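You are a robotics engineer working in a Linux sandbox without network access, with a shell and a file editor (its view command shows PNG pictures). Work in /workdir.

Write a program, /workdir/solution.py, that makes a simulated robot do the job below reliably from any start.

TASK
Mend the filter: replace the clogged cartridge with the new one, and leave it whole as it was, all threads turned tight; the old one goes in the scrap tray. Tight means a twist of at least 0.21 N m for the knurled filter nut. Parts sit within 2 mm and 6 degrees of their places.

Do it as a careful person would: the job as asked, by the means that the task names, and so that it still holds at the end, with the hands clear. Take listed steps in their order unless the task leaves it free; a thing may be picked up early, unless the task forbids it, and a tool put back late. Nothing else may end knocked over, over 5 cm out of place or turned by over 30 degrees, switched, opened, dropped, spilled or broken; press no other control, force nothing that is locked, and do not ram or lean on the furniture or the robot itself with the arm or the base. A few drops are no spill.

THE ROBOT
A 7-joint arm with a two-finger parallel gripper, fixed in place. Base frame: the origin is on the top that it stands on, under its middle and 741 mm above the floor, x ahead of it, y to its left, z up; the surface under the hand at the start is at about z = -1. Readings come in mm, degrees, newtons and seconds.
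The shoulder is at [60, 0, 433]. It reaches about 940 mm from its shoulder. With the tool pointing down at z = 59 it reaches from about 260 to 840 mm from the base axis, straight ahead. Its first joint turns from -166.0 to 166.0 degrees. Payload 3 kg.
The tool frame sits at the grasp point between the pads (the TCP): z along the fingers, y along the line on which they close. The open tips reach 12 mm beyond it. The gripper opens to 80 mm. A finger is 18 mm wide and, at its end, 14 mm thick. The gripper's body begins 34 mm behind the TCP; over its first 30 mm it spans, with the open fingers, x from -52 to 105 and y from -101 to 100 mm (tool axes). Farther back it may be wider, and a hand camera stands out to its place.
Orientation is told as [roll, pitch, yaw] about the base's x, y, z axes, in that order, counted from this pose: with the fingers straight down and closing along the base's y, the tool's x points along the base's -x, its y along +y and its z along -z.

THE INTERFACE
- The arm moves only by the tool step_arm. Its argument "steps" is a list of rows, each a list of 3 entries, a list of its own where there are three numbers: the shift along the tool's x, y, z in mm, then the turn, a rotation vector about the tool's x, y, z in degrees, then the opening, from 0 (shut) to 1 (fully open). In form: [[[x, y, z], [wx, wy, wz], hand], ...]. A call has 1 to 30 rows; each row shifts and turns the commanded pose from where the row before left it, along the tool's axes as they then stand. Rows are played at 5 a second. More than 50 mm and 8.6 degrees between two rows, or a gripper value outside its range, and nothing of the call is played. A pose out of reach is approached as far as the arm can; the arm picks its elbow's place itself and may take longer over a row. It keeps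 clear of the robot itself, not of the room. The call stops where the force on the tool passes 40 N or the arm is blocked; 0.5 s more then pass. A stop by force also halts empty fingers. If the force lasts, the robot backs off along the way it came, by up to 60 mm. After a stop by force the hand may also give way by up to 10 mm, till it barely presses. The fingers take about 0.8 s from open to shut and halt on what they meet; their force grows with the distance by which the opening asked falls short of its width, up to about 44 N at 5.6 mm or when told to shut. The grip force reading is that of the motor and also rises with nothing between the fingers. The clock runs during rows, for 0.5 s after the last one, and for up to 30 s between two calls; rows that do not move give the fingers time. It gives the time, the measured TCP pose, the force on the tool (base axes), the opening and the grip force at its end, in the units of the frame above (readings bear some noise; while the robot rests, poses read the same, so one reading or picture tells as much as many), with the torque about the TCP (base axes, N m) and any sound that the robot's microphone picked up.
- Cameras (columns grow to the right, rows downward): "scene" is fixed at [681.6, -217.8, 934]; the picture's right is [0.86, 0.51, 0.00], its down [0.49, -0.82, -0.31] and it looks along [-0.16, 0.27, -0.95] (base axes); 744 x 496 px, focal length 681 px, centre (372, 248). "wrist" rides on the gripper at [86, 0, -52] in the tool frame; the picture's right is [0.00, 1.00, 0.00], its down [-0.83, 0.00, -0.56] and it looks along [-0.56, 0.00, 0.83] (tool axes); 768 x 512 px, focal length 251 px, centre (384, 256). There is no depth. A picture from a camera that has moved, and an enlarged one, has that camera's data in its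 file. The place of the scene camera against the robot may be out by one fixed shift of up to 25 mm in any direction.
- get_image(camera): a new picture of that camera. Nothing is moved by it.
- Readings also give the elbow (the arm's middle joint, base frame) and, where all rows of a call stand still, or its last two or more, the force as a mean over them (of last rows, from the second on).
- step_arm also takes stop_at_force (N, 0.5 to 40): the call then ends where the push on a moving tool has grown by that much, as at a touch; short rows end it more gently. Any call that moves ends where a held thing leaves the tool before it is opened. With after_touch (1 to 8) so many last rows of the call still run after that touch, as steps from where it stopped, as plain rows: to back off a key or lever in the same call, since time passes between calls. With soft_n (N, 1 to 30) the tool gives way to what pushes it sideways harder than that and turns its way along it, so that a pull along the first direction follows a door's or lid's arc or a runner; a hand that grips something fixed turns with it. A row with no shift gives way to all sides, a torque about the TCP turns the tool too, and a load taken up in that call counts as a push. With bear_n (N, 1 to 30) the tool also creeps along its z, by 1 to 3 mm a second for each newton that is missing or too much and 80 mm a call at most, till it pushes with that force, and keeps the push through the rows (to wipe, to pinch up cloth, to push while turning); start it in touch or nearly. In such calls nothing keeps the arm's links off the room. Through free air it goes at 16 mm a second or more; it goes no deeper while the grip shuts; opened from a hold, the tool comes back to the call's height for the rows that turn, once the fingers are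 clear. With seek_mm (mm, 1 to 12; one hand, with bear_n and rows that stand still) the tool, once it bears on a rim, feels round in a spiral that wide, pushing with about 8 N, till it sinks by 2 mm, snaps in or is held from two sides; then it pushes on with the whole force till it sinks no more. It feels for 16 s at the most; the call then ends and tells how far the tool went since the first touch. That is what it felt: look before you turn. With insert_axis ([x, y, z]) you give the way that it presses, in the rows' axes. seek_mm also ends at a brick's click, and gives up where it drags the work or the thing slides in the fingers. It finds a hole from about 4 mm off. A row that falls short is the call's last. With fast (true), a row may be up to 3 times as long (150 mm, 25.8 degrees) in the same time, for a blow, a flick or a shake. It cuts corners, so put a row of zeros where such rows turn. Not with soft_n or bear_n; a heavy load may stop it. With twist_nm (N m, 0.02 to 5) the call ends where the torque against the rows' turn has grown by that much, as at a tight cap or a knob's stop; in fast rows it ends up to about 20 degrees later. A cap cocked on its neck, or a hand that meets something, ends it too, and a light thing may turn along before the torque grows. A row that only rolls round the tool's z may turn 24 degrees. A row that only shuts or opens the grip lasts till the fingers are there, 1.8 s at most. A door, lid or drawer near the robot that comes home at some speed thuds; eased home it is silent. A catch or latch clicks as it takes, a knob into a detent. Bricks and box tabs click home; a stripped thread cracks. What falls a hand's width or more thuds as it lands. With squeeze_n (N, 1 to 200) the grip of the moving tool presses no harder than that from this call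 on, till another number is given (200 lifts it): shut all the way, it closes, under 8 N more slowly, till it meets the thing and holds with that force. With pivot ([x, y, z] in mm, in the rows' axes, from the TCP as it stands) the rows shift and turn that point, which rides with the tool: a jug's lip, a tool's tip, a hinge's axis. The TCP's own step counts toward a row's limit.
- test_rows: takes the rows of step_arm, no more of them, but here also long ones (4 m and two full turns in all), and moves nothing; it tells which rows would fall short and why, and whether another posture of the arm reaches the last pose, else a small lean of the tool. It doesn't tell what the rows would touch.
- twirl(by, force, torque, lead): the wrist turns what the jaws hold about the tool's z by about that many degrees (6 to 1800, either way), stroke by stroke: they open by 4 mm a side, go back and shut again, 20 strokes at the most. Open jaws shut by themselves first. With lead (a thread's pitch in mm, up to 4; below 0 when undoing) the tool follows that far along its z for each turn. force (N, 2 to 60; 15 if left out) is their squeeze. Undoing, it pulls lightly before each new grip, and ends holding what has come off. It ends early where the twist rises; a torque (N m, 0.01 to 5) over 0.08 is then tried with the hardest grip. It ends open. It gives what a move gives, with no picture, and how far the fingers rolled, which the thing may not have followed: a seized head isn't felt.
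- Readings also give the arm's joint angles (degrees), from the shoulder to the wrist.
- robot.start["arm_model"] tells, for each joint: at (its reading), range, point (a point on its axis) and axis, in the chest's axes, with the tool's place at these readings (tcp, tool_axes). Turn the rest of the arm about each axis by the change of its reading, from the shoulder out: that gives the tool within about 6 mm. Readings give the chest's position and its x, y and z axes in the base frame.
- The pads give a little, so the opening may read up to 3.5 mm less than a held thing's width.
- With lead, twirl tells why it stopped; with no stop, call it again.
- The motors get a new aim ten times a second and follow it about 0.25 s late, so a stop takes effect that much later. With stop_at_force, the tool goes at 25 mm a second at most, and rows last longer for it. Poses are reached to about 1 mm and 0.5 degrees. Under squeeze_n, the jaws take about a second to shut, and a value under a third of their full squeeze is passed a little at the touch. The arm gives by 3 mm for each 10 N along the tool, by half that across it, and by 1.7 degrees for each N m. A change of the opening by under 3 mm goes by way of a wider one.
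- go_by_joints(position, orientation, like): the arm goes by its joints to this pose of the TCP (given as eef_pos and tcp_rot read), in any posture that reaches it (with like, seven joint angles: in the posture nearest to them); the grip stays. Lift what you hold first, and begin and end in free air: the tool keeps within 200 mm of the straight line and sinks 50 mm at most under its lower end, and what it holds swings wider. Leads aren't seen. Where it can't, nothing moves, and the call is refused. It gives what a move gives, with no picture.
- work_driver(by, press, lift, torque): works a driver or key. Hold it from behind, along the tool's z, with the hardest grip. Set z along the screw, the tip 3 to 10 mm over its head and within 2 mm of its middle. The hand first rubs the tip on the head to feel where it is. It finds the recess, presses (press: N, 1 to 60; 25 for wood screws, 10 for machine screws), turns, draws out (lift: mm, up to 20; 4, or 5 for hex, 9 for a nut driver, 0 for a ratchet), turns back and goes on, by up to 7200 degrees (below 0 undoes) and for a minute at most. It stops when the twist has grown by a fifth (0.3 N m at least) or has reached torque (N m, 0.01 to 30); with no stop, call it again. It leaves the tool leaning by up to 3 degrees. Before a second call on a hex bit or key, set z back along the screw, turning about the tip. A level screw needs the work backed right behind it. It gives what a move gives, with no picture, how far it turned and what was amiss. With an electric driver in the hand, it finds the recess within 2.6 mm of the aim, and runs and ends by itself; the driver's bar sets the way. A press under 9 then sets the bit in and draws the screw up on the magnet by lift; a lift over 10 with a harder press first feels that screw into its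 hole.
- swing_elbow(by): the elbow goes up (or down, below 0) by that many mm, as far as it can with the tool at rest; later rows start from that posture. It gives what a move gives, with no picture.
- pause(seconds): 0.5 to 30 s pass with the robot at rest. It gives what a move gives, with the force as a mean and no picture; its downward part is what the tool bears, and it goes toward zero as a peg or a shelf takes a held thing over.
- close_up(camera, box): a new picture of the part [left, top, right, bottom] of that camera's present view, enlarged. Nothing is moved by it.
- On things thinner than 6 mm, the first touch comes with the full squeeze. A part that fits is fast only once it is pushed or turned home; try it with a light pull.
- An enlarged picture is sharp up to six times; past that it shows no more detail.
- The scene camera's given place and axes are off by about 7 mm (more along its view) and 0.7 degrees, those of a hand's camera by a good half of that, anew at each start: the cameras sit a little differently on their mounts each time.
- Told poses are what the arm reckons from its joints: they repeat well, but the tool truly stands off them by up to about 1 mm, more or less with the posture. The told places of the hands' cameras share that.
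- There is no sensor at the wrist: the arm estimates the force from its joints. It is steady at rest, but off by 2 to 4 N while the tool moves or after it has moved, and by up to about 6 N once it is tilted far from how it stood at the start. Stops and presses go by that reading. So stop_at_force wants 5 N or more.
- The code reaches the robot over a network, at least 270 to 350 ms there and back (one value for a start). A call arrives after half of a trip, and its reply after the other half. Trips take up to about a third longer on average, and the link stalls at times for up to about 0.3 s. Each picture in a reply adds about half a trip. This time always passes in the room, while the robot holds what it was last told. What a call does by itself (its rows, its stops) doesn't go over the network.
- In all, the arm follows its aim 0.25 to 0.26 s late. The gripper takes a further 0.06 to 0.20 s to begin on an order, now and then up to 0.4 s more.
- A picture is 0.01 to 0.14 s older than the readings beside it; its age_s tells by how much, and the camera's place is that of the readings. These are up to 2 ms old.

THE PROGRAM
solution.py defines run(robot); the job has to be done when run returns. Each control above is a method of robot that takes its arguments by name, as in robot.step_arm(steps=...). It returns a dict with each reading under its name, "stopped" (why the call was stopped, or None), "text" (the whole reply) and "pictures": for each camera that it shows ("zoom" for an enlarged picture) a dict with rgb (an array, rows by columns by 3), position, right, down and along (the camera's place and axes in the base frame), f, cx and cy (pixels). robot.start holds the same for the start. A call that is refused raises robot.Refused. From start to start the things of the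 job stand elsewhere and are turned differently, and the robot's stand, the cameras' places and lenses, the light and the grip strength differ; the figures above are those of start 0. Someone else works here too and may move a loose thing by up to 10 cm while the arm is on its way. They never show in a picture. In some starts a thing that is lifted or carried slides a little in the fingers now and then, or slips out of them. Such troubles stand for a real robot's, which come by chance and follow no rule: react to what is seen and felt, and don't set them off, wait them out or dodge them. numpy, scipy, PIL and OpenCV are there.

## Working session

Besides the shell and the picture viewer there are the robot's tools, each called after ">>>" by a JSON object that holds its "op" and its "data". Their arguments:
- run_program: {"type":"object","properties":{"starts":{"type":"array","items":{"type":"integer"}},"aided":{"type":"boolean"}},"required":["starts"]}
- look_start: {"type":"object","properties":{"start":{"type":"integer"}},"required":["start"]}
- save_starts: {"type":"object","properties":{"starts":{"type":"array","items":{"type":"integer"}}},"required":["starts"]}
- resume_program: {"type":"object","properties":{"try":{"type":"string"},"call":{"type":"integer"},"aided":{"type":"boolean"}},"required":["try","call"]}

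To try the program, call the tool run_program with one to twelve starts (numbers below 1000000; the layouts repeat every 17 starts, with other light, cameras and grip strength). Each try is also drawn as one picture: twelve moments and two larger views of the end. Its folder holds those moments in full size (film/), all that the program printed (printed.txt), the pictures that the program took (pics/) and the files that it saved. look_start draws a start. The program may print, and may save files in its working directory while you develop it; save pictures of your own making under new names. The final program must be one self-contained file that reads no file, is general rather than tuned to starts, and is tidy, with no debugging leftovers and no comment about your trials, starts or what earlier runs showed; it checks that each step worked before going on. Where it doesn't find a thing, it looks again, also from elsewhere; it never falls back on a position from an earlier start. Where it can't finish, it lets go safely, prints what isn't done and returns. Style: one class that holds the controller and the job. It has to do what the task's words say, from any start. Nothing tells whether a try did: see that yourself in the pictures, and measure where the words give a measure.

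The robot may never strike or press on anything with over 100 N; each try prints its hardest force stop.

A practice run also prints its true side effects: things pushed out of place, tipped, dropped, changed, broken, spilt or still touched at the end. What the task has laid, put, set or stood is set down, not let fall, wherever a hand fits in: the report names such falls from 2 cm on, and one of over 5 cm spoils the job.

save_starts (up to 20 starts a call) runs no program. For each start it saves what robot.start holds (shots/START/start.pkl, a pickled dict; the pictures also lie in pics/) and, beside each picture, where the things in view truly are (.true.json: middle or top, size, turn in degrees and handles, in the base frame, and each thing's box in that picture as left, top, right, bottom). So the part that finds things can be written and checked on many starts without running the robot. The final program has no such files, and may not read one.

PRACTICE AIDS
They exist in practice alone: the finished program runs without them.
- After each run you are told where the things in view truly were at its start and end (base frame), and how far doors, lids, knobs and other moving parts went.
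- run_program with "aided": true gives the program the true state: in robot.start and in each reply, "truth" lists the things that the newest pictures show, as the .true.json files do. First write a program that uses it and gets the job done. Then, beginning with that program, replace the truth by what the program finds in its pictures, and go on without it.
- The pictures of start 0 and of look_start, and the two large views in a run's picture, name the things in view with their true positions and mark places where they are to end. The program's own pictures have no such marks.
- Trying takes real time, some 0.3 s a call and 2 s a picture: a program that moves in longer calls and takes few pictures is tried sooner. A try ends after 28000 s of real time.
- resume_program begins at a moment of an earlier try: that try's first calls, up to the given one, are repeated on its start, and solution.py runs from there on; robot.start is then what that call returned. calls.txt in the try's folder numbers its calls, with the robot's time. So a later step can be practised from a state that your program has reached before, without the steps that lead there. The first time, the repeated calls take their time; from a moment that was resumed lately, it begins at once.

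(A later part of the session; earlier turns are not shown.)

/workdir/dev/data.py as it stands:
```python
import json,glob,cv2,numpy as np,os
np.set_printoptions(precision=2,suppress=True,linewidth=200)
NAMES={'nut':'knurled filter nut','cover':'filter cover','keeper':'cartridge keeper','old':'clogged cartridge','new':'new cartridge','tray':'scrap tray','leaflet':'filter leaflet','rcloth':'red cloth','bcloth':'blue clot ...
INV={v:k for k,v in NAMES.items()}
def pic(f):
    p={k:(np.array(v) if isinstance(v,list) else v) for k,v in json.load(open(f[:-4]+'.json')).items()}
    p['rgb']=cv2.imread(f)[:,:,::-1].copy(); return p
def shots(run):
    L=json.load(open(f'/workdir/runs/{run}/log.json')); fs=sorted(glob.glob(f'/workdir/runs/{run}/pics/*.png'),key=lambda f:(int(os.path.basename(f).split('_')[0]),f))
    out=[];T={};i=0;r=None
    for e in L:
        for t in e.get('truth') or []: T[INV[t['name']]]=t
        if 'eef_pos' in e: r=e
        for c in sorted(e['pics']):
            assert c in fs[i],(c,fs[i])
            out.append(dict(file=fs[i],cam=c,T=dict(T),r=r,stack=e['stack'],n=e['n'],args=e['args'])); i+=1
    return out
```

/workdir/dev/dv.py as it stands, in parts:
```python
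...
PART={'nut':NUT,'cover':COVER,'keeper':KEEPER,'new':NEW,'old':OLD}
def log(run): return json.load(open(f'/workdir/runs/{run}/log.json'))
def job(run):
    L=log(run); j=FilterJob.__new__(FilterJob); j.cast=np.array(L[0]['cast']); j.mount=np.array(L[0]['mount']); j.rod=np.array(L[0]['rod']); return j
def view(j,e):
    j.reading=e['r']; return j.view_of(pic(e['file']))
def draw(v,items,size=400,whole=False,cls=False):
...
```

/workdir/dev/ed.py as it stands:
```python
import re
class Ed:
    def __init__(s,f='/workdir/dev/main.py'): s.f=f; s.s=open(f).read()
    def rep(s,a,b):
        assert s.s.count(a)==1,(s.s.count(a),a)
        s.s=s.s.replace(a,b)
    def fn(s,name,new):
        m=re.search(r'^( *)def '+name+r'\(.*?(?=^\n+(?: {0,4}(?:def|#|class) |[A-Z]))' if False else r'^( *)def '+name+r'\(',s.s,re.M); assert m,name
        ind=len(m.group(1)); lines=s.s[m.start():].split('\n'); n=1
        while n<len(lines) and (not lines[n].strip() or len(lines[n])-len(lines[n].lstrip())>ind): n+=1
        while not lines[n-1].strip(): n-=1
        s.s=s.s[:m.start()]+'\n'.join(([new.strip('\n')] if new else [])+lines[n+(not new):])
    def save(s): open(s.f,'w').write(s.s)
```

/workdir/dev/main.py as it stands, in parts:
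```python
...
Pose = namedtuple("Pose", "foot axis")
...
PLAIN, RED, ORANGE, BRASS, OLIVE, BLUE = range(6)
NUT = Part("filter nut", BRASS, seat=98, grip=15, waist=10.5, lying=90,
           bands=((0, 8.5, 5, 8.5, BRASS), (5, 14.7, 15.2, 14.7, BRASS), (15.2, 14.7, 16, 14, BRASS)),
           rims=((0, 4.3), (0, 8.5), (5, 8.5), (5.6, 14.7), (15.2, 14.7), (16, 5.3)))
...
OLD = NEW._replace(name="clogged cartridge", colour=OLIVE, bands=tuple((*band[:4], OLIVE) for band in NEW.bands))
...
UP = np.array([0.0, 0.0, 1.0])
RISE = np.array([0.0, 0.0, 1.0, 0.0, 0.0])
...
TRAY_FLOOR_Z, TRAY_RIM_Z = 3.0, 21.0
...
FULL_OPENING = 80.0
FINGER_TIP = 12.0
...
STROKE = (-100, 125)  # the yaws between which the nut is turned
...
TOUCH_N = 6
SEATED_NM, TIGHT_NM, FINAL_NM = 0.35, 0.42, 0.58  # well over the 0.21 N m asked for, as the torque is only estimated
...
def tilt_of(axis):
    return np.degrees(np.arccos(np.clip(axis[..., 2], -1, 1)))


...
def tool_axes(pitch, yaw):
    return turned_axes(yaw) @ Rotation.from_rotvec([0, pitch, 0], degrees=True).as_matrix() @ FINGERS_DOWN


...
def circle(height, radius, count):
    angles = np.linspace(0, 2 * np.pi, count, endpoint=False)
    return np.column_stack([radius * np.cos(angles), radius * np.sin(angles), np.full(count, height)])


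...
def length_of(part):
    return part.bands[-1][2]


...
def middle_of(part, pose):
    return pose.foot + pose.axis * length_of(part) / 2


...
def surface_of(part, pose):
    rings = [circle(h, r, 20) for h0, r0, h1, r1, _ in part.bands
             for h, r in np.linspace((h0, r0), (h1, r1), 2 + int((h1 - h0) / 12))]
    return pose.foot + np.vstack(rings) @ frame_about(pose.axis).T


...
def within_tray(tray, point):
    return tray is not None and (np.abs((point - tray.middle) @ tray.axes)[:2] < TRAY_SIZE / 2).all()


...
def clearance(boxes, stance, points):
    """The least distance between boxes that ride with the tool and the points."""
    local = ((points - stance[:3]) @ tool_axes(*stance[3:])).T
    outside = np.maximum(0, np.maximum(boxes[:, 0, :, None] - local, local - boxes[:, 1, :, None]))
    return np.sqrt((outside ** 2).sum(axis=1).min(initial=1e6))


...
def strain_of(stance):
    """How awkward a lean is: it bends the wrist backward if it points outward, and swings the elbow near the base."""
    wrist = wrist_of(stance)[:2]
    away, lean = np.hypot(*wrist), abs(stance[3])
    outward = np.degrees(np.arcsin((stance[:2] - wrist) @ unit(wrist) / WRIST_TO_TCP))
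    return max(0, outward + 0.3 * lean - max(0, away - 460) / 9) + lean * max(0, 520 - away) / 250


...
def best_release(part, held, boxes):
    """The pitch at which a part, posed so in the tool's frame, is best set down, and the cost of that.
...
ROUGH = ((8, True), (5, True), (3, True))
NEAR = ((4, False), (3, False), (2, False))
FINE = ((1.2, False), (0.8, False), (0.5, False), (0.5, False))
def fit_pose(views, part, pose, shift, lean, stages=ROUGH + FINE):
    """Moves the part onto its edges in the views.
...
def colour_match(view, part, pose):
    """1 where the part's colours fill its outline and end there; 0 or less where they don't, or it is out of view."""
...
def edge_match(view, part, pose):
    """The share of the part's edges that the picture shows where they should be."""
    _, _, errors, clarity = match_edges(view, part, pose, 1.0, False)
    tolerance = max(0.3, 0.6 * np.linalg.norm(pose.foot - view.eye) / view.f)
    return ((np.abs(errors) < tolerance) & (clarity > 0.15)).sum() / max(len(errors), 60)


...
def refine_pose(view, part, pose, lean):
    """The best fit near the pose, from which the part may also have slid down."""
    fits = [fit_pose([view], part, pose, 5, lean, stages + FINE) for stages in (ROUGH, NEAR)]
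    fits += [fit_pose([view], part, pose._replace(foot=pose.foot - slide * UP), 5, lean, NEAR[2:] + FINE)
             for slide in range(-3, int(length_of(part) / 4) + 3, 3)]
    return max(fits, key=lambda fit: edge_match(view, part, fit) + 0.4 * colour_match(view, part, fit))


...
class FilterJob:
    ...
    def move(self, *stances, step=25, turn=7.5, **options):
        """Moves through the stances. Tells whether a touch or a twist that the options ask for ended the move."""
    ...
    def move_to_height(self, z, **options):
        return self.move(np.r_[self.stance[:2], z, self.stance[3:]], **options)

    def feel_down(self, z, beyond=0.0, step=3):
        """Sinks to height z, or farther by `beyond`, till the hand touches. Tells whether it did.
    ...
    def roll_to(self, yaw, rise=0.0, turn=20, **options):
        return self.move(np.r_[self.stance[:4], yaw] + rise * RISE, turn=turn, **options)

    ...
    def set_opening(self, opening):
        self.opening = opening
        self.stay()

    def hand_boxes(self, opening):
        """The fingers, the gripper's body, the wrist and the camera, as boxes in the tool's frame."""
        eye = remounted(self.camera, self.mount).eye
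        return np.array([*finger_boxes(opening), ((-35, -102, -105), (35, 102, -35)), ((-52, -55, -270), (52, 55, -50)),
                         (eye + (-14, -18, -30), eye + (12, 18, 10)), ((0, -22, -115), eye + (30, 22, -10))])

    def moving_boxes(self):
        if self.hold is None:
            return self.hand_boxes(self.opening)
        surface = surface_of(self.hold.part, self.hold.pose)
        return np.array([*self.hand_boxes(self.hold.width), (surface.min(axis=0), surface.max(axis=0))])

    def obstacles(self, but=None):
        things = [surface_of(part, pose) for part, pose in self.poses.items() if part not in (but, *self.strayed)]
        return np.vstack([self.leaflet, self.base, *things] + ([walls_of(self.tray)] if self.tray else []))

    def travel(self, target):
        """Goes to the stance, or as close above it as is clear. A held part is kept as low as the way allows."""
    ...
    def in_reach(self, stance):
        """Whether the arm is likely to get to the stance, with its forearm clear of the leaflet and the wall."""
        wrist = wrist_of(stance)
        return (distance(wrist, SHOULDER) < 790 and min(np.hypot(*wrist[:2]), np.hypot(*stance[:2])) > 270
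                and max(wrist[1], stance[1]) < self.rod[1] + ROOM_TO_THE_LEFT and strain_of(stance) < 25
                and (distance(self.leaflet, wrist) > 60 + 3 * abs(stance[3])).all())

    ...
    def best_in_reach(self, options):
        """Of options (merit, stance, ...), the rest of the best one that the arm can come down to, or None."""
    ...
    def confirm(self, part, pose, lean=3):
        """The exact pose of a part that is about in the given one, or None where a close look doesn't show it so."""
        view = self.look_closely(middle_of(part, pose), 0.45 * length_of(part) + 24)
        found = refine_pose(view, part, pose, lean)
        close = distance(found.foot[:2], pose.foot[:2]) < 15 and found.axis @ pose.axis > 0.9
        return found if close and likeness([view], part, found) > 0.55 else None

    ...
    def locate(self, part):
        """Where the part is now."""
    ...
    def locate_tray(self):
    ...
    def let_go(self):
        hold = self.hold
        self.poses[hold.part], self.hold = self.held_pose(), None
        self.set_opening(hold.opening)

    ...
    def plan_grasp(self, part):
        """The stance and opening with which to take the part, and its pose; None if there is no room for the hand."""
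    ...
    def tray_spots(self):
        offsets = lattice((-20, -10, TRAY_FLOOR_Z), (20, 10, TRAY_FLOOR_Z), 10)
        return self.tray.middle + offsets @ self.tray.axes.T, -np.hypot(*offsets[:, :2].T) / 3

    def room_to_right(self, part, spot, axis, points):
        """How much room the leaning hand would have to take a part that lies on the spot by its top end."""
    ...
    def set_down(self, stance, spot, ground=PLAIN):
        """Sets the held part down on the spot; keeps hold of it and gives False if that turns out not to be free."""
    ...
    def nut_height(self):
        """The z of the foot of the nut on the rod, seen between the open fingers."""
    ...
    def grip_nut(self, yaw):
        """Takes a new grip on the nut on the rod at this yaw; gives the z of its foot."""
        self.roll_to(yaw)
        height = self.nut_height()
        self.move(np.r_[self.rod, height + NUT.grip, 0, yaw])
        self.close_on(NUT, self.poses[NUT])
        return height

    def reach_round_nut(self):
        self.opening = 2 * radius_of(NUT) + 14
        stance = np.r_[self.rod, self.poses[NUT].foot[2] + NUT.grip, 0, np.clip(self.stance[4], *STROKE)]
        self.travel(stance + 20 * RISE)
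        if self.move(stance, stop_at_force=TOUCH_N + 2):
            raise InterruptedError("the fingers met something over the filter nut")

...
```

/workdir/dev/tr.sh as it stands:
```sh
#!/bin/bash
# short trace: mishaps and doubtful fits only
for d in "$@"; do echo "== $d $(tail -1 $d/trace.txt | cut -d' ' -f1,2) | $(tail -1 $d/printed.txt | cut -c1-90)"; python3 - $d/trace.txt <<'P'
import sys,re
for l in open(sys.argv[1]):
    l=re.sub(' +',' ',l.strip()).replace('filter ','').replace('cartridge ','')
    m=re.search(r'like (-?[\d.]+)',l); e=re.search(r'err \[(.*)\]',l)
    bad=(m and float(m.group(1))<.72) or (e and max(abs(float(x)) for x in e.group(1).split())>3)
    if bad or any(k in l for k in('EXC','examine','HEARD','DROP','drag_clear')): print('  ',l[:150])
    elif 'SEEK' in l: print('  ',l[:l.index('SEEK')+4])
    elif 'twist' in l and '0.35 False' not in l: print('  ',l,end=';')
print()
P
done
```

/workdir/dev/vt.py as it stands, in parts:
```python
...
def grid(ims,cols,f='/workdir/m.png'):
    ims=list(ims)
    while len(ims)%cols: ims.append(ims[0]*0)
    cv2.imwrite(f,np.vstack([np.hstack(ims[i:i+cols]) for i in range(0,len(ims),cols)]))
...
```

>>> {"op": "run_program", "data": {"starts": [4,3,8,9,10,11,12,13,14,15,16], "aided": true}}

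```text
start 4: the program ran to its end; ended at 595 s after 362 calls; force stops 0; side effects: none; picture: runs/016_start4/film.png
truly, at the start (base frame, mm): new cartridge middle [563.0, -100.0, 22.0], turned -125.0 degrees; filter cover middle [610.0, 39.0, 61.0], turned 0.0 degrees; knurled filter nut middle [610.0, 39.0, 106.0], turned 0.0 degrees; scrap tray top [436.0, -68.0, 3.0], turned -49.0 degrees; scrap tray middle [436.0, -68.0, 10.0], turned 131.0 degrees; filter leaflet middle [648.0, 218.0, 131.0], turned 12.0 degrees
truly, at the end (base frame, mm): filter cover middle [610.0, 39.0, 61.0], turned -91.0 degrees; knurled filter nut middle [610.0, 39.0, 106.0], turned -57.0 degrees; clogged cartridge middle [435.0, -68.0, 26.0], turned 5.0 degrees; scrap tray top [436.0, -68.0, 3.0], turned -49.0 degrees; scrap tray middle [436.0, -68.0, 10.0], turned 131.0 degrees; red cloth middle [241.0, -47.0, 16.0], its own corners [[302.0, -57.0, -1.0], [230.0, -118.0, 1.0], [193.0, -23.0, -1.0], [192.0, -45.0, 59.0]], 20% lying open; filter leaflet middle [648.0, 218.0, 131.0], turned 12.0 degrees; blue cloth middle [241.0, 128.0, 15.0], its own corners [[238.0, 183.0, -1.0], [208.0, 139.0, -1.0], [244.0, 48.0, 1.0], [312.0, 134.0, 0.0]], 24% lying open
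Trying again: the filter cover slipped out of the fingers.
The filter is mended.

start 3: the program ran to its end; ended at 573 s after 345 calls; force stops 0; side effects: none; picture: runs/016_start3/film.png
truly, at the start (base frame, mm): new cartridge middle [682.0, -107.0, 22.0], turned 48.0 degrees; filter cover middle [660.0, -11.0, 61.0], turned 0.0 degrees; knurled filter nut middle [660.0, -11.0, 106.0], turned 0.0 degrees; scrap tray top [526.0, -175.0, 3.0], turned 1.0 degrees; scrap tray middle [526.0, -175.0, 10.0], turned -179.0 degrees; red cloth middle [291.0, -97.0, 16.0], its own corners [[352.0, -107.0, -1.0], [280.0, -168.0, 1.0], [243.0, -73.0, -1.0], [242.0, -95.0, 59.0]], 20% lying open; blue cloth middle [291.0, 78.0, 15.0], its own corners [[288.0, 133.0, -1.0], [258.0, 89.0, -1.0], [294.0, -2.0, 1.0], [362.0, 84.0, 0.0]], 24% lying open
truly, at the end (base frame, mm): filter cover middle [661.0, -11.0, 61.0], turned 0.0 degrees; knurled filter nut middle [660.0, -11.0, 106.0], turned -62.0 degrees; clogged cartridge middle [527.0, -175.0, 26.0], turned 30.0 degrees; scrap tray top [526.0, -175.0, 3.0], turned 1.0 degrees; scrap tray middle [526.0, -175.0, 10.0], turned -179.0 degrees; red cloth middle [291.0, -97.0, 16.0], its own corners [[352.0, -107.0, -1.0], [280.0, -168.0, 1.0], [243.0, -73.0, -1.0], [242.0, -95.0, 59.0]], 20% lying open
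The filter is mended.

start 8: the program ran to its end; ended at 560 s after 344 calls; force stops 0; side effects: none; picture: runs/016_start8/film.png
truly, at the start (base frame, mm): new cartridge middle [520.0, -102.0, 22.0], turned 63.0 degrees; filter cover middle [760.0, -11.0, 61.0], turned 0.0 degrees; knurled filter nut middle [760.0, -11.0, 106.0], turned 0.0 degrees; scrap tray top [700.0, -148.0, 3.0], turned 5.0 degrees; blue cloth middle [391.0, 78.0, 15.0], its own corners [[388.0, 133.0, -1.0], [358.0, 89.0, -1.0], [394.0, -2.0, 1.0], [462.0, 84.0, 0.0]], 24% lying open; red cloth middle [391.0, -98.0, 16.0], its own corners [[452.0, -107.0, -1.0], [380.0, -169.0, 1.0], [343.0, -73.0, -1.0], [341.0, -95.0, 59.0]], 20% lying open
truly, at the end (base frame, mm): filter cover middle [760.0, -12.0, 61.0], turned 0.0 degrees; knurled filter nut middle [760.0, -11.0, 106.0], turned -61.0 degrees; clogged cartridge middle [700.0, -148.0, 26.0], turned -30.0 degrees; scrap tray top [700.0, -148.0, 3.0], turned 5.0 degrees; scrap tray middle [700.0, -148.0, 10.0], turned -175.0 degrees
The filter is mended.

start 9: the program ran to its end; ended at 579 s after 354 calls; force stops 0; side effects: none; picture: runs/016_start9/film.png
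truly, at the start (base frame, mm): new cartridge middle [556.0, 58.0, 22.0], turned 114.0 degrees; filter cover middle [610.0, -61.0, 61.0], turned 0.0 degrees; knurled filter nut middle [610.0, -61.0, 106.0], turned 0.0 degrees; scrap tray top [528.0, -182.0, 3.0], turned 145.0 degrees; filter leaflet middle [529.0, 232.0, 131.0], turned 4.0 degrees; blue cloth middle [241.0, 28.0, 15.0], its own corners [[238.0, 83.0, -1.0], [208.0, 39.0, -1.0], [244.0, -52.0, 1.0], [312.0, 34.0, 0.0]], 24% lying open
truly, at the end (base frame, mm): filter cover middle [611.0, -62.0, 61.0], turned 0.0 degrees; knurled filter nut middle [610.0, -61.0, 106.0], turned -79.0 degrees; clogged cartridge middle [528.0, -182.0, 26.0], turned 0.0 degrees; scrap tray top [528.0, -182.0, 3.0], turned 145.0 degrees; scrap tray middle [528.0, -182.0, 10.0], turned -35.0 degrees
The filter is mended.

start 10: the program ran to its end; ended at 608 s after 373 calls; force stops 0; side effects: none; picture: runs/016_start10/film.png
truly, at the start (base frame, mm): new cartridge middle [698.0, 197.0, 22.0], turned -39.0 degrees; filter cover middle [710.0, 89.0, 61.0], turned 0.0 degrees; knurled filter nut middle [710.0, 89.0, 106.0], turned 0.0 degrees; scrap tray top [534.0, -60.0, 3.0], turned 88.0 degrees; scrap tray middle [534.0, -60.0, 10.0], turned -92.0 degrees; red cloth middle [341.0, 3.0, 16.0], its own corners [[402.0, -7.0, -1.0], [330.0, -68.0, 1.0], [293.0, 27.0, -1.0], [292.0, 5.0, 59.0]], 20% lying open
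truly, at the end (base frame, mm): filter cover middle [710.0, 90.0, 61.0], turned 0.0 degrees; knurled filter nut middle [710.0, 89.0, 106.0], turned 12.0 degrees; clogged cartridge middle [534.0, -61.0, 26.0], turned 0.0 degrees; scrap tray top [534.0, -60.0, 3.0], turned 88.0 degrees; scrap tray middle [534.0, -60.0, 10.0], turned -92.0 degrees; red cloth middle [341.0, 3.0, 16.0], its own corners [[402.0, -7.0, -1.0], [330.0, -68.0, 1.0], [293.0, 27.0, -1.0], [292.0, 5.0, 59.0]], 20% lying open
The filter is mended.

start 11: the program ran to its end; ended at 554 s after 343 calls; force stops 0; side effects: none; picture: runs/016_start11/film.png
truly, at the start (base frame, mm): new cartridge middle [683.0, -100.0, 22.0], turned -22.0 degrees; filter cover middle [710.0, -11.0, 61.0], turned 0.0 degrees; knurled filter nut middle [710.0, -11.0, 106.0], turned 0.0 degrees; scrap tray top [565.0, -38.0, 3.0], turned -42.0 degrees; red cloth middle [341.0, -98.0, 16.0], its own corners [[402.0, -107.0, -1.0], [330.0, -169.0, 1.0], [293.0, -73.0, -1.0], [291.0, -95.0, 59.0]], 20% lying open
truly, at the end (base frame, mm): filter cover middle [710.0, -11.0, 61.0], turned -1.0 degrees; knurled filter nut middle [710.0, -11.0, 106.0], turned -17.0 degrees; clogged cartridge middle [565.0, -37.0, 26.0], turned 23.0 degrees; scrap tray top [565.0, -38.0, 3.0], turned -42.0 degrees; scrap tray middle [565.0, -38.0, 10.0], turned 138.0 degrees; filter leaflet middle [591.0, 288.0, 131.0], turned 7.0 degrees; red cloth middle [341.0, -98.0, 16.0], its own corners [[402.0, -107.0, -1.0], [330.0, -169.0, 1.0], [293.0, -73.0, -1.0], [291.0, -95.0, 59.0]], 20% lying open; blue cloth middle [341.0, 78.0, 15.0], its own corners [[338.0, 133.0, -1.0], [308.0, 89.0, -1.0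], [344.0, -2.0, 1.0], [412.0, 84.0, 0.0]], 24% lying open
The filter is mended.

start 12: the program ran to its end; ended at 652 s after 402 calls; force stops 0; side effects: none; picture: runs/016_start12/film.png
truly, at the start (base frame, mm): new cartridge middle [616.0, 115.0, 22.0], turned 36.0 degrees; filter cover middle [660.0, 39.0, 61.0], turned 0.0 degrees; knurled filter nut middle [660.0, 39.0, 106.0], turned 0.0 degrees; scrap tray top [471.0, -98.0, 3.0], turned 78.0 degrees; blue cloth middle [291.0, 128.0, 15.0], its own corners [[288.0, 183.0, -1.0], [258.0, 139.0, -1.0], [294.0, 48.0, 1.0], [362.0, 134.0, 0.0]], 24% lying open; red cloth middle [291.0, -48.0, 16.0], its own corners [[352.0, -57.0, -1.0], [280.0, -119.0, 1.0], [243.0, -23.0, -1.0], [241.0, -45.0, 59.0]], 20% lying open; scrap tray middle [471.0, -98.0, 10.0], turned -102.0 degrees
truly, at the end (base frame, mm): filter cover middle [660.0, 38.0, 61.0], turned -86.0 degrees; knurled filter nut middle [660.0, 39.0, 106.0], turned -62.0 degrees; clogged cartridge middle [471.0, -98.0, 26.0], turned 0.0 degrees; scrap tray top [471.0, -98.0, 3.0], turned 78.0 degrees; scrap tray middle [471.0, -98.0, 10.0], turned -102.0 degrees; red cloth middle [291.0, -48.0, 16.0], its own corners [[352.0, -57.0, -1.0], [280.0, -119.0, 1.0], [243.0, -23.0, -1.0], [241.0, -45.0, 59.0]], 20% lying open; blue cloth middle [291.0, 128.0, 15.0], its own corners [[288.0, 183.0, -1.0], [258.0, 139.0, -1.0], [294.0, 48.0, 1.0], [362.0, 134.0, 0.0]], 24% lying open
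Trying again: the filter cover slipped out of the fingers.
Trying again: the filter cover slipped out of the fingers.
The filter is mended.

start 13: the program ran to its end; ended at 536 s after 343 calls; force stops 0; side effects: none; picture: runs/016_start13/film.png
truly, at the start (base frame, mm): new cartridge middle [642.0, 126.0, 22.0], turned -94.0 degrees; filter cover middle [660.0, 39.0, 61.0], turned 0.0 degrees; knurled filter nut middle [660.0, 39.0, 106.0], turned 0.0 degrees; scrap tray top [510.0, 49.0, 3.0], turned 180.0 degrees; filter leaflet middle [636.0, 311.0, 131.0], turned 15.0 degrees; scrap tray middle [510.0, 49.0, 10.0], turned 0.0 degrees; blue cloth middle [291.0, 128.0, 15.0], its own corners [[288.0, 183.0, -1.0], [258.0, 139.0, -1.0], [294.0, 48.0, 1.0], [362.0, 134.0, 0.0]], 24% lying open
truly, at the end (base frame, mm): filter cover middle [659.0, 39.0, 61.0], turned 31.0 degrees; knurled filter nut middle [660.0, 39.0, 106.0], turned -58.0 degrees; clogged cartridge middle [511.0, 49.0, 26.0], turned -12.0 degrees; scrap tray top [510.0, 49.0, 3.0], turned 180.0 degrees; scrap tray middle [510.0, 49.0, 10.0], turned 0.0 degrees; filter leaflet middle [636.0, 311.0, 131.0], turned 15.0 degrees; blue cloth middle [291.0, 128.0, 15.0], its own corners [[288.0, 183.0, -1.0], [258.0, 139.0, -1.0], [294.0, 48.0, 1.0], [362.0, 134.0, 0.0]], 24% lying open; red cloth middle [291.0, -48.0, 16.0], its own corners [[352.0, -57.0, -1.0], [280.0, -119.0, 1.0], [243.0, -23.0, -1.0], [241.0, -45.0, 59.0]], 20% lying open
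The filter is mended.

start 14: the program ran to its end; ended at 579 s after 354 calls; force stops 0; side effects: none; picture: runs/016_start14/film.png
truly, at the start (base frame, mm): new cartridge middle [762.0, -172.0, 22.0], turned 126.0 degrees; filter cover middle [760.0, -11.0, 61.0], turned 0.0 degrees; knurled filter nut middle [760.0, -11.0, 106.0], turned 0.0 degrees; scrap tray top [610.0, -1.0, 3.0], turned 180.0 degrees; blue cloth middle [391.0, 78.0, 15.0], its own corners [[388.0, 133.0, -1.0], [358.0, 89.0, -1.0], [394.0, -2.0, 1.0], [462.0, 84.0, 0.0]], 24% lying open; red cloth middle [391.0, -98.0, 16.0], its own corners [[452.0, -107.0, -1.0], [380.0, -169.0, 1.0], [343.0, -73.0, -1.0], [341.0, -95.0, 59.0]], 20% lying open; scrap tray middle [610.0, -1.0, 10.0], turned 0.0 degrees
truly, at the end (base frame, mm): filter cover middle [760.0, -11.0, 61.0], turned 0.0 degrees; knurled filter nut middle [760.0, -11.0, 106.0], turned -61.0 degrees; clogged cartridge middle [611.0, -1.0, 26.0], turned 0.0 degrees; scrap tray top [610.0, -1.0, 3.0], turned 180.0 degrees; scrap tray middle [610.0, -1.0, 10.0], turned 0.0 degrees; filter leaflet middle [798.0, 302.0, 131.0], turned -2.0 degrees; blue cloth middle [391.0, 78.0, 15.0], its own corners [[388.0, 133.0, -1.0], [358.0, 89.0, -1.0], [394.0, -2.0, 1.0], [462.0, 84.0, 0.0]], 24% lying open; red cloth middle [391.0, -98.0, 16.0], its own corners [[452.0, -107.0, -1.0], [380.0, -169.0, 1.0], [343.0, -73.0, -1.0], [341.0, -95.0, 59.0]], 20% lying open
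The filter is mended.

start 15: the program ran to its end; ended at 615 s after 397 calls; force stops 0; side effects: none; picture: runs/016_start15/film.png
truly, at the start (base frame, mm): new cartridge middle [590.0, -112.0, 22.0], turned 160.0 degrees; filter cover middle [660.0, 39.0, 61.0], turned 0.0 degrees; knurled filter nut middle [660.0, 39.0, 106.0], turned 0.0 degrees; scrap tray top [510.0, 49.0, 3.0], turned 180.0 degrees; filter leaflet middle [586.0, 307.0, 131.0], turned 1.0 degrees; scrap tray middle [510.0, 49.0, 10.0], turned 0.0 degrees; blue cloth middle [291.0, 128.0, 15.0], its own corners [[288.0, 183.0, -1.0], [258.0, 139.0, -1.0], [294.0, 48.0, 1.0], [362.0, 134.0, 0.0]], 24% lying open; red cloth middle [291.0, -48.0, 16.0], its own corners [[352.0, -57.0, -1.0], [280.0, -119.0, 1.0], [243.0, -23.0, -1.0], [241.0, -45.0, 59.0]], 20% lying open
truly, at the end (base frame, mm): filter cover middle [661.0, 39.0, 61.0], turned 0.0 degrees; knurled filter nut middle [660.0, 39.0, 106.0], turned -59.0 degrees; clogged cartridge middle [510.0, 48.0, 26.0], turned 0.0 degrees; scrap tray top [510.0, 49.0, 3.0], turned 180.0 degrees; scrap tray middle [510.0, 49.0, 10.0], turned 0.0 degrees; filter leaflet middle [586.0, 307.0, 131.0], turned 1.0 degrees; blue cloth middle [291.0, 128.0, 15.0], its own corners [[288.0, 183.0, -1.0], [258.0, 139.0, -1.0], [294.0, 48.0, 1.0], [362.0, 134.0, 0.0]], 24% lying open; red cloth middle [291.0, -48.0, 16.0], its own corners [[352.0, -57.0, -1.0], [280.0, -119.0, 1.0], [243.0, -23.0, -1.0], [241.0, -45.0, 59.0]], 20% lying open
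Trying again: the cartridge keeper slipped out of the fingers.
Trying again: the new cartridge slipped out of the fingers.
The filter is mended.

start 16: the program ran to its end; ended at 562 s after 356 calls; force stops 0; side effects: none; picture: runs/016_start16/film.png
truly, at the start (base frame, mm): new cartridge middle [557.0, 60.0, 22.0], turned -164.0 degrees; filter cover middle [660.0, 39.0, 61.0], turned 0.0 degrees; knurled filter nut middle [660.0, 39.0, 106.0], turned 0.0 degrees; scrap tray top [673.0, -88.0, 3.0], turned -166.0 degrees
truly, at the end (base frame, mm): filter cover middle [660.0, 39.0, 61.0], turned 0.0 degrees; knurled filter nut middle [660.0, 39.0, 106.0], turned -69.0 degrees; clogged cartridge middle [673.0, -89.0, 26.0], turned -30.0 degrees; scrap tray top [673.0, -88.0, 3.0], turned -166.0 degrees; scrap tray middle [673.0, -88.0, 10.0], turned 14.0 degrees; filter leaflet middle [624.0, 286.0, 131.0], turned 17.0 degrees
The filter is mended.
```

```bash
cd /workdir/dev && cp main.py ../solution.py; cat > tw.py <<'E'
from dv import *
import sys
for run in sys.argv[1:]:
    L=log(run); print('==',run); 
    idx=[e['n'] for e in L if 'twist_nm' in e['args']]
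    for e in L[idx[-5]-3:idx[-1]+6]:
        t=[t for t in e.get('truth') or [] if 'nut' in t['name']]
        if 'twist_nm' in e['args']: p=L[e['n']-1]; print(f" twist {e['args']['twist_nm']} {bool(e['stopped'])} yaw {p['tcp_rot'][2]}->{e['tcp_rot'][2]} tq {p['ft_torque'][2]}->{e['ft_torque'][2]} F {e['ft_force']} grip {e['gripper_force']} nut",t and t[0]['yaw'])
        elif e['call'] in('close_up','get_image') and t: print('   seen yaw',t[0]['yaw'],end='')
    print()
E
python3 tw.py 016_start10 016_start11 016_start9 016_start3
```

```text
== 016_start10
 twist 0.35 False yaw 125.0->-100.4 tq -0.05->-0.05 F [0.0, -3.4, -0.3] grip 42.2 nut -57.0
   seen yaw -57.0 twist 0.35 False yaw 125.0->-100.6 tq -0.13->0.1 F [-0.6, -4.6, -0.9] grip 42.7 nut 77.0
   seen yaw 77.0 twist 0.35 True yaw 125.2->61.9 tq -0.33->0.07 F [-3.0, 1.0, 0.4] grip 43.7 nut 17.0
   seen yaw 17.0 twist 0.42 True yaw 60.2->56.8 tq -0.15->-0.31 F [-0.1, -1.8, -2.5] grip 43.2 nut 13.0
   seen yaw 13.0 twist 0.58 True yaw 29.8->26.8 tq -0.26->-0.06 F [0.1, -0.2, 0.2] grip 43.0 nut 12.0
   seen yaw 12.0
== 016_start11
 twist 0.35 False yaw 124.9->-100.0 tq -0.06->-0.17 F [3.5, 1.4, 2.3] grip 33.7 nut -84.0
   seen yaw -84.0 twist 0.35 False yaw 124.8->-100.1 tq -0.12->-0.12 F [7.3, 2.0, 2.2] grip 34.3 nut 52.0
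   seen yaw 52.0 twist 0.35 True yaw 124.9->56.7 tq -0.07->0.03 F [-2.5, -3.1, 1.7] grip 33.5 nut -16.0
   seen yaw -16.0 twist 0.42 True yaw 59.8->58.7 tq -0.12->0.1 F [-2.4, -1.2, 1.1] grip 33.6 nut -16.0
   seen yaw -16.0 twist 0.58 False yaw 29.9->-14.5 tq -0.03->0.17 F [-2.6, 1.1, -0.6] grip 34.0 nut -17.0
   seen yaw -17.0
== 016_start9
 twist 0.35 False yaw 124.8->-100.0 tq 0.0->0.08 F [-6.7, 1.0, 3.2] grip 42.1 nut -145.0
   seen yaw -145.0 twist 0.35 False yaw 124.9->-100.0 tq 0.03->0.11 F [-5.4, -1.3, 1.0] grip 41.8 nut -10.0
   seen yaw -10.0 twist 0.35 True yaw 124.9->63.0 tq 0.04->-0.21 F [1.5, -0.6, 2.1] grip 41.8 nut -72.0
   seen yaw -72.0 twist 0.42 True yaw 60.6->53.3 tq 0.23->0.05 F [0.8, 0.1, -0.7] grip 42.3 nut -79.0
   seen yaw -79.0 twist 0.58 True yaw 30.0->24.7 tq 0.02->0.03 F [0.9, 1.4, -0.5] grip 42.3 nut -79.0
   seen yaw -79.0
== 016_start3
 twist 0.35 False yaw 125.1->-100.7 tq -0.02->0.01 F [0.3, -9.8, 1.3] grip 32.9 nut -132.0
   seen yaw -132.0 twist 0.35 False yaw 125.0->-100.2 tq -0.01->-0.02 F [0.0, -7.8, 2.3] grip 33.3 nut 4.0
   seen yaw 4.0 twist 0.35 True yaw 124.9->44.2 tq -0.12->-0.26 F [-1.3, -0.9, 0.7] grip 32.9 nut -61.0
   seen yaw -61.0 twist 0.42 True yaw 60.1->42.8 tq -0.12->-0.07 F [1.1, 0.2, 1.6] grip 32.7 nut -61.0
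   seen yaw -61.0 twist 0.58 False yaw 30.4->-14.7 tq -0.1->-0.08 F [-0.6, -3.4, 3.3] grip 33.0 nut -62.0
   seen yaw -62.0
```

```bash
cd /workdir/dev && ./tr.sh ../runs/016_* | grep -vE "^$" | sed 's/ *[0-9]* t[0-9]* twist.*;//' | grep -vE "examine new like 0.8|^ *$" | cut -c1-120
```

```text
== ../runs/016_start10 371 t604 | The filter is mended.
   232 t372 confirm nut like 0.00 NONE | true [692.0, 164.0, 7.0] 0
   244 t393 examine nut like 0.87 mid [692. 164.3 6.7] tilt 1.6 | err [ 0. 0.3 -0.3] 0
== ../runs/016_start11 341 t550 | The filter is mended.
   115 t203 confirm cover like 0.68 mid [708.3 -11.8 61.2] tilt 1.2 | err [-1.7 -0.8 0.2] 0
== ../runs/016_start12 400 t648 | The filter is mended.
   221 t344 EXC the cover slipped out of the fingers at [659.1 38.4 186.2 -0.4 0. ]
   232 t362 examine cover like 0.87 mid [ 669.5 -108.1 23.1] tilt 89.9 | err [-0.5 -0.1 -0.9] 90
   243 t379 EXC the cover slipped out of the fingers at [ 674.4 -103.4 73.5 0.2 127.3]
   254 t399 examine cover like 0.86 mid [702.2 -95.2 22.8] tilt 89.9 | err [-0.8 -0.2 -1.2] 90
== ../runs/016_start13 341 t532 | The filter is mended.
   115 t199 confirm cover like 0.69 mid [660.2 39.2 61.2] tilt 1.2 | err [0.2 0.2 0.2] 0
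== ../runs/016_start14 352 t575 | The filter is mended.
   116 t205 confirm cover like 0.71 mid [759.3 -12.4 61.2] tilt 1.1 | err [-0.7 -1.4 0.2] 0
== ../runs/016_start15 395 t611 | The filter is mended.
   140 t225 EXC the keeper slipped out of the fingers at [520.6 -77.8 31.6 0. -0.1]
   153 t245 examine keeper like 0.96 mid [559.6 -56. 5.7] tilt 0.1 | err [-0.4 -1. -0.3] 0
   188 t292 EXC the new slipped out of the fingers at [638.6 -7. 127. 0.2 0. ]
   235 t370 SEEK
   251 t387 confirm keeper like 0.96 mid [559.9 -56.7 15.2] tilt 0.2 | err [-0.1 -1.7 9.2] 0
   254 t391 confirm keeper like 0.98 mid [659.7 38.9 124.7] tilt 0.1 | err [ 99.7 93.9 118.7] 0
   257 t395 confirm keeper like 0.89 mid [660.2 36.8 101.4] tilt 0.1 | err [100.2 91.8 95.4] 0
   258 t401 SEEK
== ../runs/016_start16 354 t558 | The filter is mended.
   115 t197 confirm cover like 0.71 mid [658.7 39.3 61.4] tilt 1.0 | err [-1.3 0.3 0.4] 0
== ../runs/016_start3 343 t568 | The filter is mended.
   207 t340 SEEK
   229 t371 confirm cover like 0.71 mid [658. -10.1 61.2] tilt 1.6 | err [-3. 0.9 0.2] 0
== ../runs/016_start4 360 t591 | The filter is mended.
   116 t203 confirm cover like 0.69 mid [607.9 39.8 61.3] tilt 1.1 | err [-2.1 0.8 0.3] 0
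   123 t214 EXC the cover slipped out of the fingers at [607.6 40.3 182.7 -0.2 -0.2]
   134 t232 examine cover like 0.88 mid [608.7 37.5 68.3] tilt 2.2 | err [-1.3 0.5 0.3] 2
== ../runs/016_start8 342 t555 | The filter is mended.
   117 t206 confirm cover like 0.71 mid [758.5 -11.2 61.2] tilt 1.0 | err [-1.5 -0.2 0.2] 0
== ../runs/016_start9 352 t574 | The filter is mended.
   32 t54 examine new like 0.03 NONE | true [468.0, 88.0, 22.0] 0
   196 t327 SEEK
   257 t409 confirm nut like 0.60 mid [612.1 -63.2 111.7] tilt 6.9 | err [ 2.1 -2.2 -2.3] 0
   266 t425 confirm nut like 0.71 mid [609.7 -61.2 113.1] tilt 5.0 | err [-0.3 -0.2 0.1] 0
```

```bash
cd /workdir/dev && python3 - <<'E'
from dv import *
ims=[]
for run,n,k in (('016_start9',257,'nut'),('016_start9',266,'nut'),('016_start4',116,'cover'),('016_start3',229,'cover')):
    j=job(run); s=[s for s in shots(run) if s['n']==n][0]; v=view(j,s); P=PART[k]; c=np.array(s['T'][k]['centre']); p0=Pose(c-UP*length_of(P)/2,UP); p=refine_pose(v,P,p0,3)
    q=fit_pose([v],P,p0,1,1,FINE)
    print(c,middle_of(P,p),tilt_of(p.axis),colour_match(v,P,p),edge_match(v,P,p),'|',middle_of(P,q),edge_match(v,P,q),s['stack'])
    ims+=[draw(v,[(P,p)],400),draw(v,[(P,p)],400,cls=True)]
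grid(ims[:3]+ims[4:7],3)
E
grep -E "^(25[0-9]|26[0-9]|27[0-5]) " ../runs/016_start9/trace.txt | sed 's/  */ /g' | cut -c1-130
```

```text
[610. -61. 114.] [611.52 -61.85 112.85] 1.0669308085493723 0.9286536812741656 0.8117647058823529 | [610.3  -61.86 113.51] 0.7802197802197802 ['look_closely', 'confirm', 'measure_hold', 'slide_on', 'fit', 'persist', 'run']
[610. -61. 113.] [610.14 -61.91 112.9 ] 1.1411179321057159 0.9016955184727752 0.7762237762237763 | [609.97 -61.55 112.63] 0.7291666666666666 ['look_closely', 'confirm', 'nut_height', 'grip_nut', 'screw_nut', 'fit', 'persist']
[610.  39.  61.] [607.91  39.81  61.25] 1.0607612138982208 0.7239391776911676 0.6643835616438356 | [609.16  39.81  60.96] 0.8287671232876712 ['look_closely', 'confirm', 'take', 'set_aside', 'persist', 'run', 'run']
[661. -11.  61.] [659.97  -9.84  60.68] 0.23244111306410006 0.8607428773975556 0.7914691943127962 | [660.01  -9.85  60.65] 0.7914691943127962 ['look_closely', 'confirm', 'measure_hold', 'slide_on', 'fit', 'persist', 'run']
251 t402 confirm filter nut like 0.90 mid [484.2 -55.3 15.9] tilt 1.4 | err [ 1.2 -0.3 -0.1] 0
251 t402 > slide_on 
254 t406 confirm filter nut like 0.89 mid [610.3 -61.7 125.1] tilt 0.1 | err [ 1.3 -0.7 0.1] 1
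257 t409 confirm filter nut like 0.60 mid [612.1 -63.2 111.7] tilt 6.9 | err [ 2.1 -2.2 -2.3] 0
258 t414 > let_go [ 610.4 -62.4 120.2 1.3 -100.1] w 45.6
262 t418 confirm filter nut like 0.83 mid [610.6 -61. 113.7] tilt 5.4 | err [0.6 0. 0.7] 0
262 t418 > screw_nut 
266 t425 confirm filter nut like 0.71 mid [609.7 -61.2 113.1] tilt 5.0 | err [-0.3 -0.2 0.1] 0
267 t427 > close_on filter nut [610. -63. 119.9 0. 124.8] w 29.4
270 t433 twist 0.35 False yaw -99.7 tq 0.0 grip 42.0
270 t433 > let_go [609.7 -61.3 119.7 0.2 -99.7] w 43.2
273 t439 confirm filter nut like 0.81 mid [611.1 -63. 112.9] tilt 4.4 | err [ 1.1 -2. 0.9] 0
274 t440 > close_on filter nut [609.8 -63. 119.5 -0.2 124.5] w 28.6
```

View /workdir/m.png

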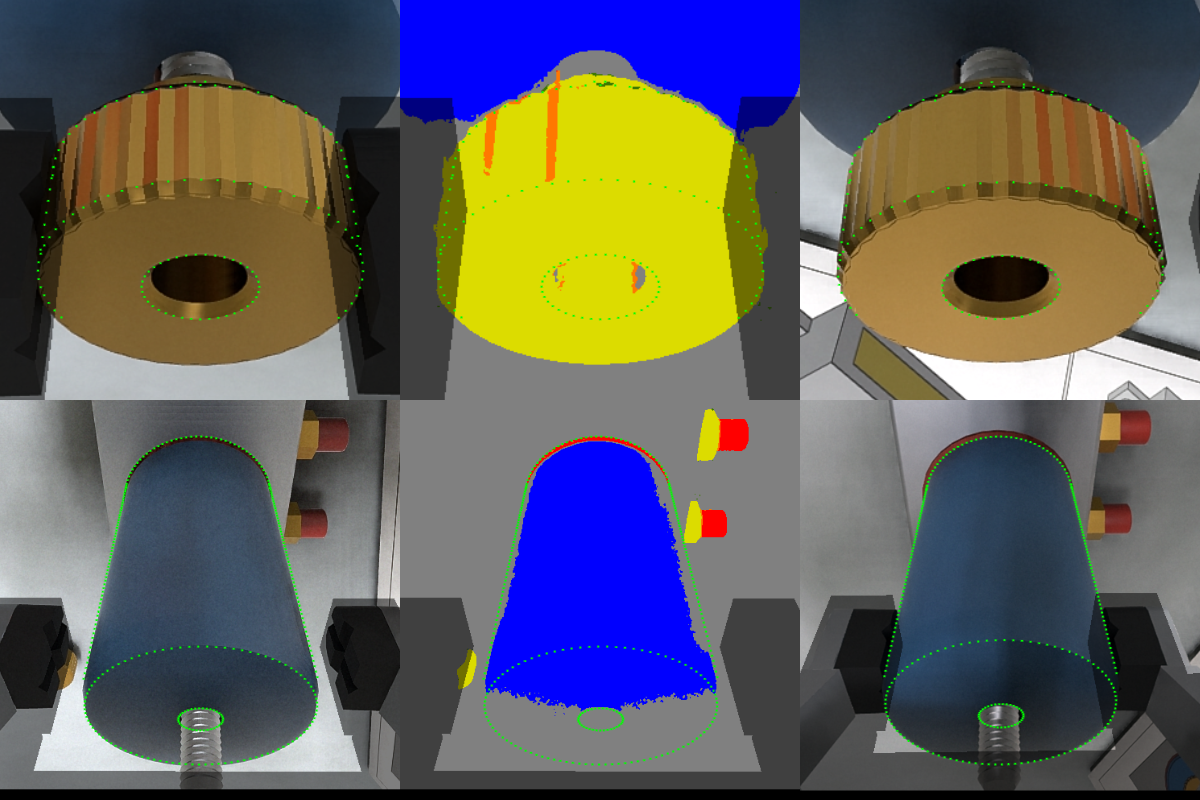

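```bash
cd /workdir/dev && python3 - <<'E'
from ed import Ed
e=Ed()
e.fn('refine_pose','''
def refine_pose(view, part, pose, lean):
    """The best fit near the pose, from which the part may also have slid up or down."""
    fits = [fit_pose([view], part, pose, 5, lean, stages + FINE) for stages in (ROUGH, NEAR, ())]
    fits += [fit_pose([view], part, pose._replace(foot=pose.foot - slide * UP), 5, 1, NEAR[2:] + FINE)
             for slide in range(-6, int(length_of(part) / 4) + 3, 3)]
    return max(fits, key=lambda fit: edge_match(view, part, fit) + 0.4 * colour_match(view, part, fit))
''')
e.rep("pose = self.confirm(NUT, self.poses[NUT], lean=1)","pose = self.confirm(NUT, Pose(np.r_[self.rod, self.poses[NUT].foot[2]], UP), lean=1)")

# the old cartridge may rest any way round; other pitches if the best has no room
e.rep("    settles_from = 0.6 * np.degrees(np.arctan2(part.bands[0][1], length_of(part) / 2))\n",
      "    settles_from = 0 if part is OLD else 0.6 * np.degrees(np.arctan2(part.bands[0][1], length_of(part) / 2))\n")
e.rep('''    The cost is 0 for standing it upright; it grows for lying or upside down, and with what is left to tip or sink.
''','''    The cost is 0 for standing it upright; it grows for lying or upside down, and with what is left to tip or sink.
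    The clogged cartridge may rest any way round.
''')
e.fn('plan_set_down','''
    def releases(self, pitch, spots, merits):
        """The clear stances of this pitch in which the held part touches one of the spots, each with its merit."""
        part, held = self.hold.part, self.hold.pose
        boxes, points = np.array([*self.hand_boxes(self.hold.opening), self.moving_boxes()[-1]]), self.obstacles()
        for yaw in range(-90, 181, 30):
            tool = tool_axes(pitch, yaw)
            axis = tool @ held.axis
            contact = np.r_[tool[:2] @ middle_of(part, held), (surface_of(part, held) @ tool[2]).min()]
            for spot, merit in zip(spots, merits):
                stance = np.r_[spot - contact, pitch, yaw]
                room = clearance(boxes, stance, points) if self.in_reach(stance) else 0
                if room > 4:
                    if part is not OLD and 50 < tilt_of(axis) < 150:
                        merit += 3 * self.room_to_right(part, spot, axis, points)
                    yield merit + min(room, 20) - 0.06 * abs(yaw) - strain_of(stance), stance, spot

    def plan_set_down(self, spots, merits):
        """The stance in which the held part touches the best of the spots, and that spot."""
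        best_pitch, _ = best_release(self.hold.part, self.hold.pose, self.hand_boxes(self.hold.opening))
        for pitch in (best_pitch, self.stance[3], 0):
            best = self.best_in_reach(self.releases(pitch, spots, merits))
            if best:
                return best
        raise RuntimeError(f"there is no room to set the {self.hold.part.name} down")
''')
e.rep('''    def take(self, part):''','''    def drag_clear(self, part):
        """Sets the fingertips on a part that they can't get round, and drags it toward more room."""
        pose, points, boxes = self.poses[part], self.obstacles(but=part), self.hand_boxes(NARROW_OPENING)
        surface, tree = surface_of(part, pose), cKDTree(points)
        top = np.r_[middle_of(part, pose)[:2], surface[:, 2].max()]
        shares = np.linspace(0, 1, 4)
        way = max(circle(0, 40, 24), key=lambda way: sum(tree.query(surface + s * way)[0].min() for s in shares))
        options = []
        for yaw, pitch in product(range(-90, 181, 15), range(-30, 51, 10)):
            tip = tool_axes(pitch, yaw) @ [-9 * np.sign(pitch), 0, FINGER_TIP]
            path = [np.r_[top - tip + share * way, pitch, yaw] for share in shares]
            room = min(clearance(boxes, stance - 2 * RISE, points) for stance in path)
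            if room > 1.5 and self.in_reach(path[0]):
                options.append((min(room, 8) - 0.1 * abs(pitch) - 0.01 * abs(yaw), path[0]))
        best = self.best_in_reach(options)
        if best is None:
            raise RuntimeError(f"the {part.name} lies where the hand can't get at it")
        self.set_opening(NARROW_OPENING)
        self.travel(best[0] + 20 * RISE)
        self.strayed.add(part)
        if self.feel_down(best[0][2], beyond=8):
            self.move(self.stance + np.r_[way, 0, 0], step=4, bear_n=TOUCH_N)
        self.move_to_height(self.stance[2] + 40, step=12)
        self.opening = FULL_OPENING

    def take(self, part):''')
e.rep('''            raise RuntimeError(f"the {part.name} lies where the hand can't take it")
''','''            self.drag_clear(part)
            raise InterruptedError(f"the {part.name} had to be dragged clear first")
''')
e.rep("FULL_OPENING = 80.0\n","FULL_OPENING, NARROW_OPENING = 80.0, 2.0\n")
e.fn('scrap','''
    def scrap(self, part):
        pose = self.locate(part)
        self.locate_tray()
        if within_tray(self.tray, middle_of(part, pose)) and surface_of(part, pose)[:, 2].min() < TRAY_FLOOR_Z + 4:
            if part not in self.fallen or self.plan_grasp(part) is None:
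                return True
        self.take(part)
        for _ in range(3):
            if self.set_down(*self.plan_set_down(*self.tray_spots()), ground=RED):
                return False
            self.locate_tray()
        raise InterruptedError("there is no free spot in the scrap tray")
''')
e.rep('''            self.strayed.add(part)
            raise InterruptedError(f"the {part.name} slipped''','''            self.strayed.add(part)
            self.fallen.add(part)
            raise InterruptedError(f"the {part.name} slipped''')
e.rep('''        self.let_go()
        if not touched or''','''        self.let_go()
        self.fallen.discard(part)
        if not touched or''')
e.rep("        self.strayed = set()  # parts that have left that pose\n","        self.strayed = set()  # parts that have left that pose\n        self.fallen = set()  # parts that slipped out and have not been set down since\n")
e.fn('screw_nut','''
    def tighten_nut(self):
        """Turns the nut on slowly, with a new grip each time; tells whether it withstood a twist that means tight."""
        withstood = False
        for twist in TIGHTENING_NM:
            self.grip_nut(45)
            withstood |= self.roll_to(0, turn=3, twist_nm=twist)
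            self.let_go()
        return withstood

    def screw_nut(self):
        """Runs the nut down stroke by stroke and turns it tight. Gives False if it binds above the cover."""
        self.reach_round_nut()
        stops = 0
        for _ in range(20):
            self.grip_nut(STROKE[1])
            self.move_to_height(self.stance[2] - 1)
            stops = stops + 1 if self.roll_to(STROKE[0], turn=15, twist_nm=SEATED_NM) else 0
            self.let_go()
            if stops and self.nut_height() < NUT.seat + 2:
                if self.tighten_nut():
                    return True
            elif stops > 1:
                return False
        raise RuntimeError("the filter nut doesn't turn tight")
''')
e.save()
E
grep -n "SEATED_NM, TIGHT" main.py; python3 - <<'E'
import sys; sys.path.insert(0,'/workdir/dev')
from dv import *
import glob,os
for d in sorted(glob.glob('/workdir/runs/01[36]_*')):
    L=log(d.split('/')[-1]); o=[]
    for e in L:
        if 'twist_nm' in e['args'] and (e['stopped'] or e['args']['twist_nm']>.4):
            p=L[e['n']-1]; y=lambda e:next((t['yaw'] for t in e.get('truth') or [] if 'nut' in t['name']),np.nan)
            o.append(f"{e['args']['twist_nm']}{'S' if e['stopped'] else '-'} hand {p['tcp_rot'][2]-e['tcp_rot'][2]:.0f} nut {(y(p)-y(e))%360:.0f}"); g=e['gripper_force']
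    print(d[-7:],g,sum('twist_nm' in e['args'] for e in L),' | '.join(o))
E
```

```text
83:SEATED_NM, TIGHT_NM, FINAL_NM = 0.35, 0.42, 0.58  # well over the 0.21 N m asked for, as the torque is only estimated
_start1 32.5 12 0.35S hand 80 nut 65 | 0.42S hand 16 nut 0 | 0.58- hand 45 nut 1
_start2 39.2 12 0.35S hand 70 nut 69 | 0.42S hand 16 nut 1 | 0.58S hand 40 nut 1
_start4 39.2 0 
_start5 41.0 12 0.35S hand 62 nut 63 | 0.42S hand 2 nut 3 | 0.58S hand 5 nut 0
_start6 44.7 14 0.35S hand 60 nut 60 | 0.42- hand 60 nut 5 | 0.35S hand 6 nut 1 | 0.42S hand 2 nut 0 | 0.58S hand 3 nut 0
_start7 33.0 12 0.35S hand 78 nut 63 | 0.42S hand 14 nut 1 | 0.58- hand 45 nut 1
start10 43.0 12 0.35S hand 63 nut 61 | 0.42S hand 3 nut 4 | 0.58S hand 3 nut 1
start11 34.0 12 0.35S hand 68 nut 68 | 0.42S hand 1 nut 0 | 0.58- hand 44 nut 1
start12 40.7 12 0.35S hand 81 nut 65 | 0.42S hand 17 nut 0 | 0.58- hand 45 nut 1
start13 41.5 12 0.35S hand 61 nut 56 | 0.42S hand 11 nut 5 | 0.58S hand 14 nut 2
start14 33.1 14 0.35S hand 76 nut 61 | 0.42- hand 60 nut 2 | 0.35S hand 23 nut 2 | 0.42S hand 16 nut 0 | 0.58- hand 45 nut 1
start15 33.6 12 0.35S hand 76 nut 60 | 0.42S hand 14 nut 2 | 0.58- hand 44 nut 1
start16 34.1 14 0.35S hand 150 nut 70 | 0.42- hand 59 nut 1 | 0.35S hand 8 nut 0 | 0.42S hand 56 nut 0 | 0.58- hand 45 nut 1
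_start3 33.0 12 0.35S hand 81 nut 65 | 0.42S hand 17 nut 0 | 0.58- hand 45 nut 1
_start4 34.8 12 0.35S hand 49 nut 47 | 0.42S hand 11 nut 12 | 0.58S hand 12 nut 3
_start8 37.8 12 0.35S hand 78 nut 62 | 0.42S hand 15 nut 1 | 0.58S hand 19 nut 2
_start9 42.3 12 0.35S hand 62 nut 62 | 0.42S hand 7 nut 7 | 0.58S hand 5 nut 0
```

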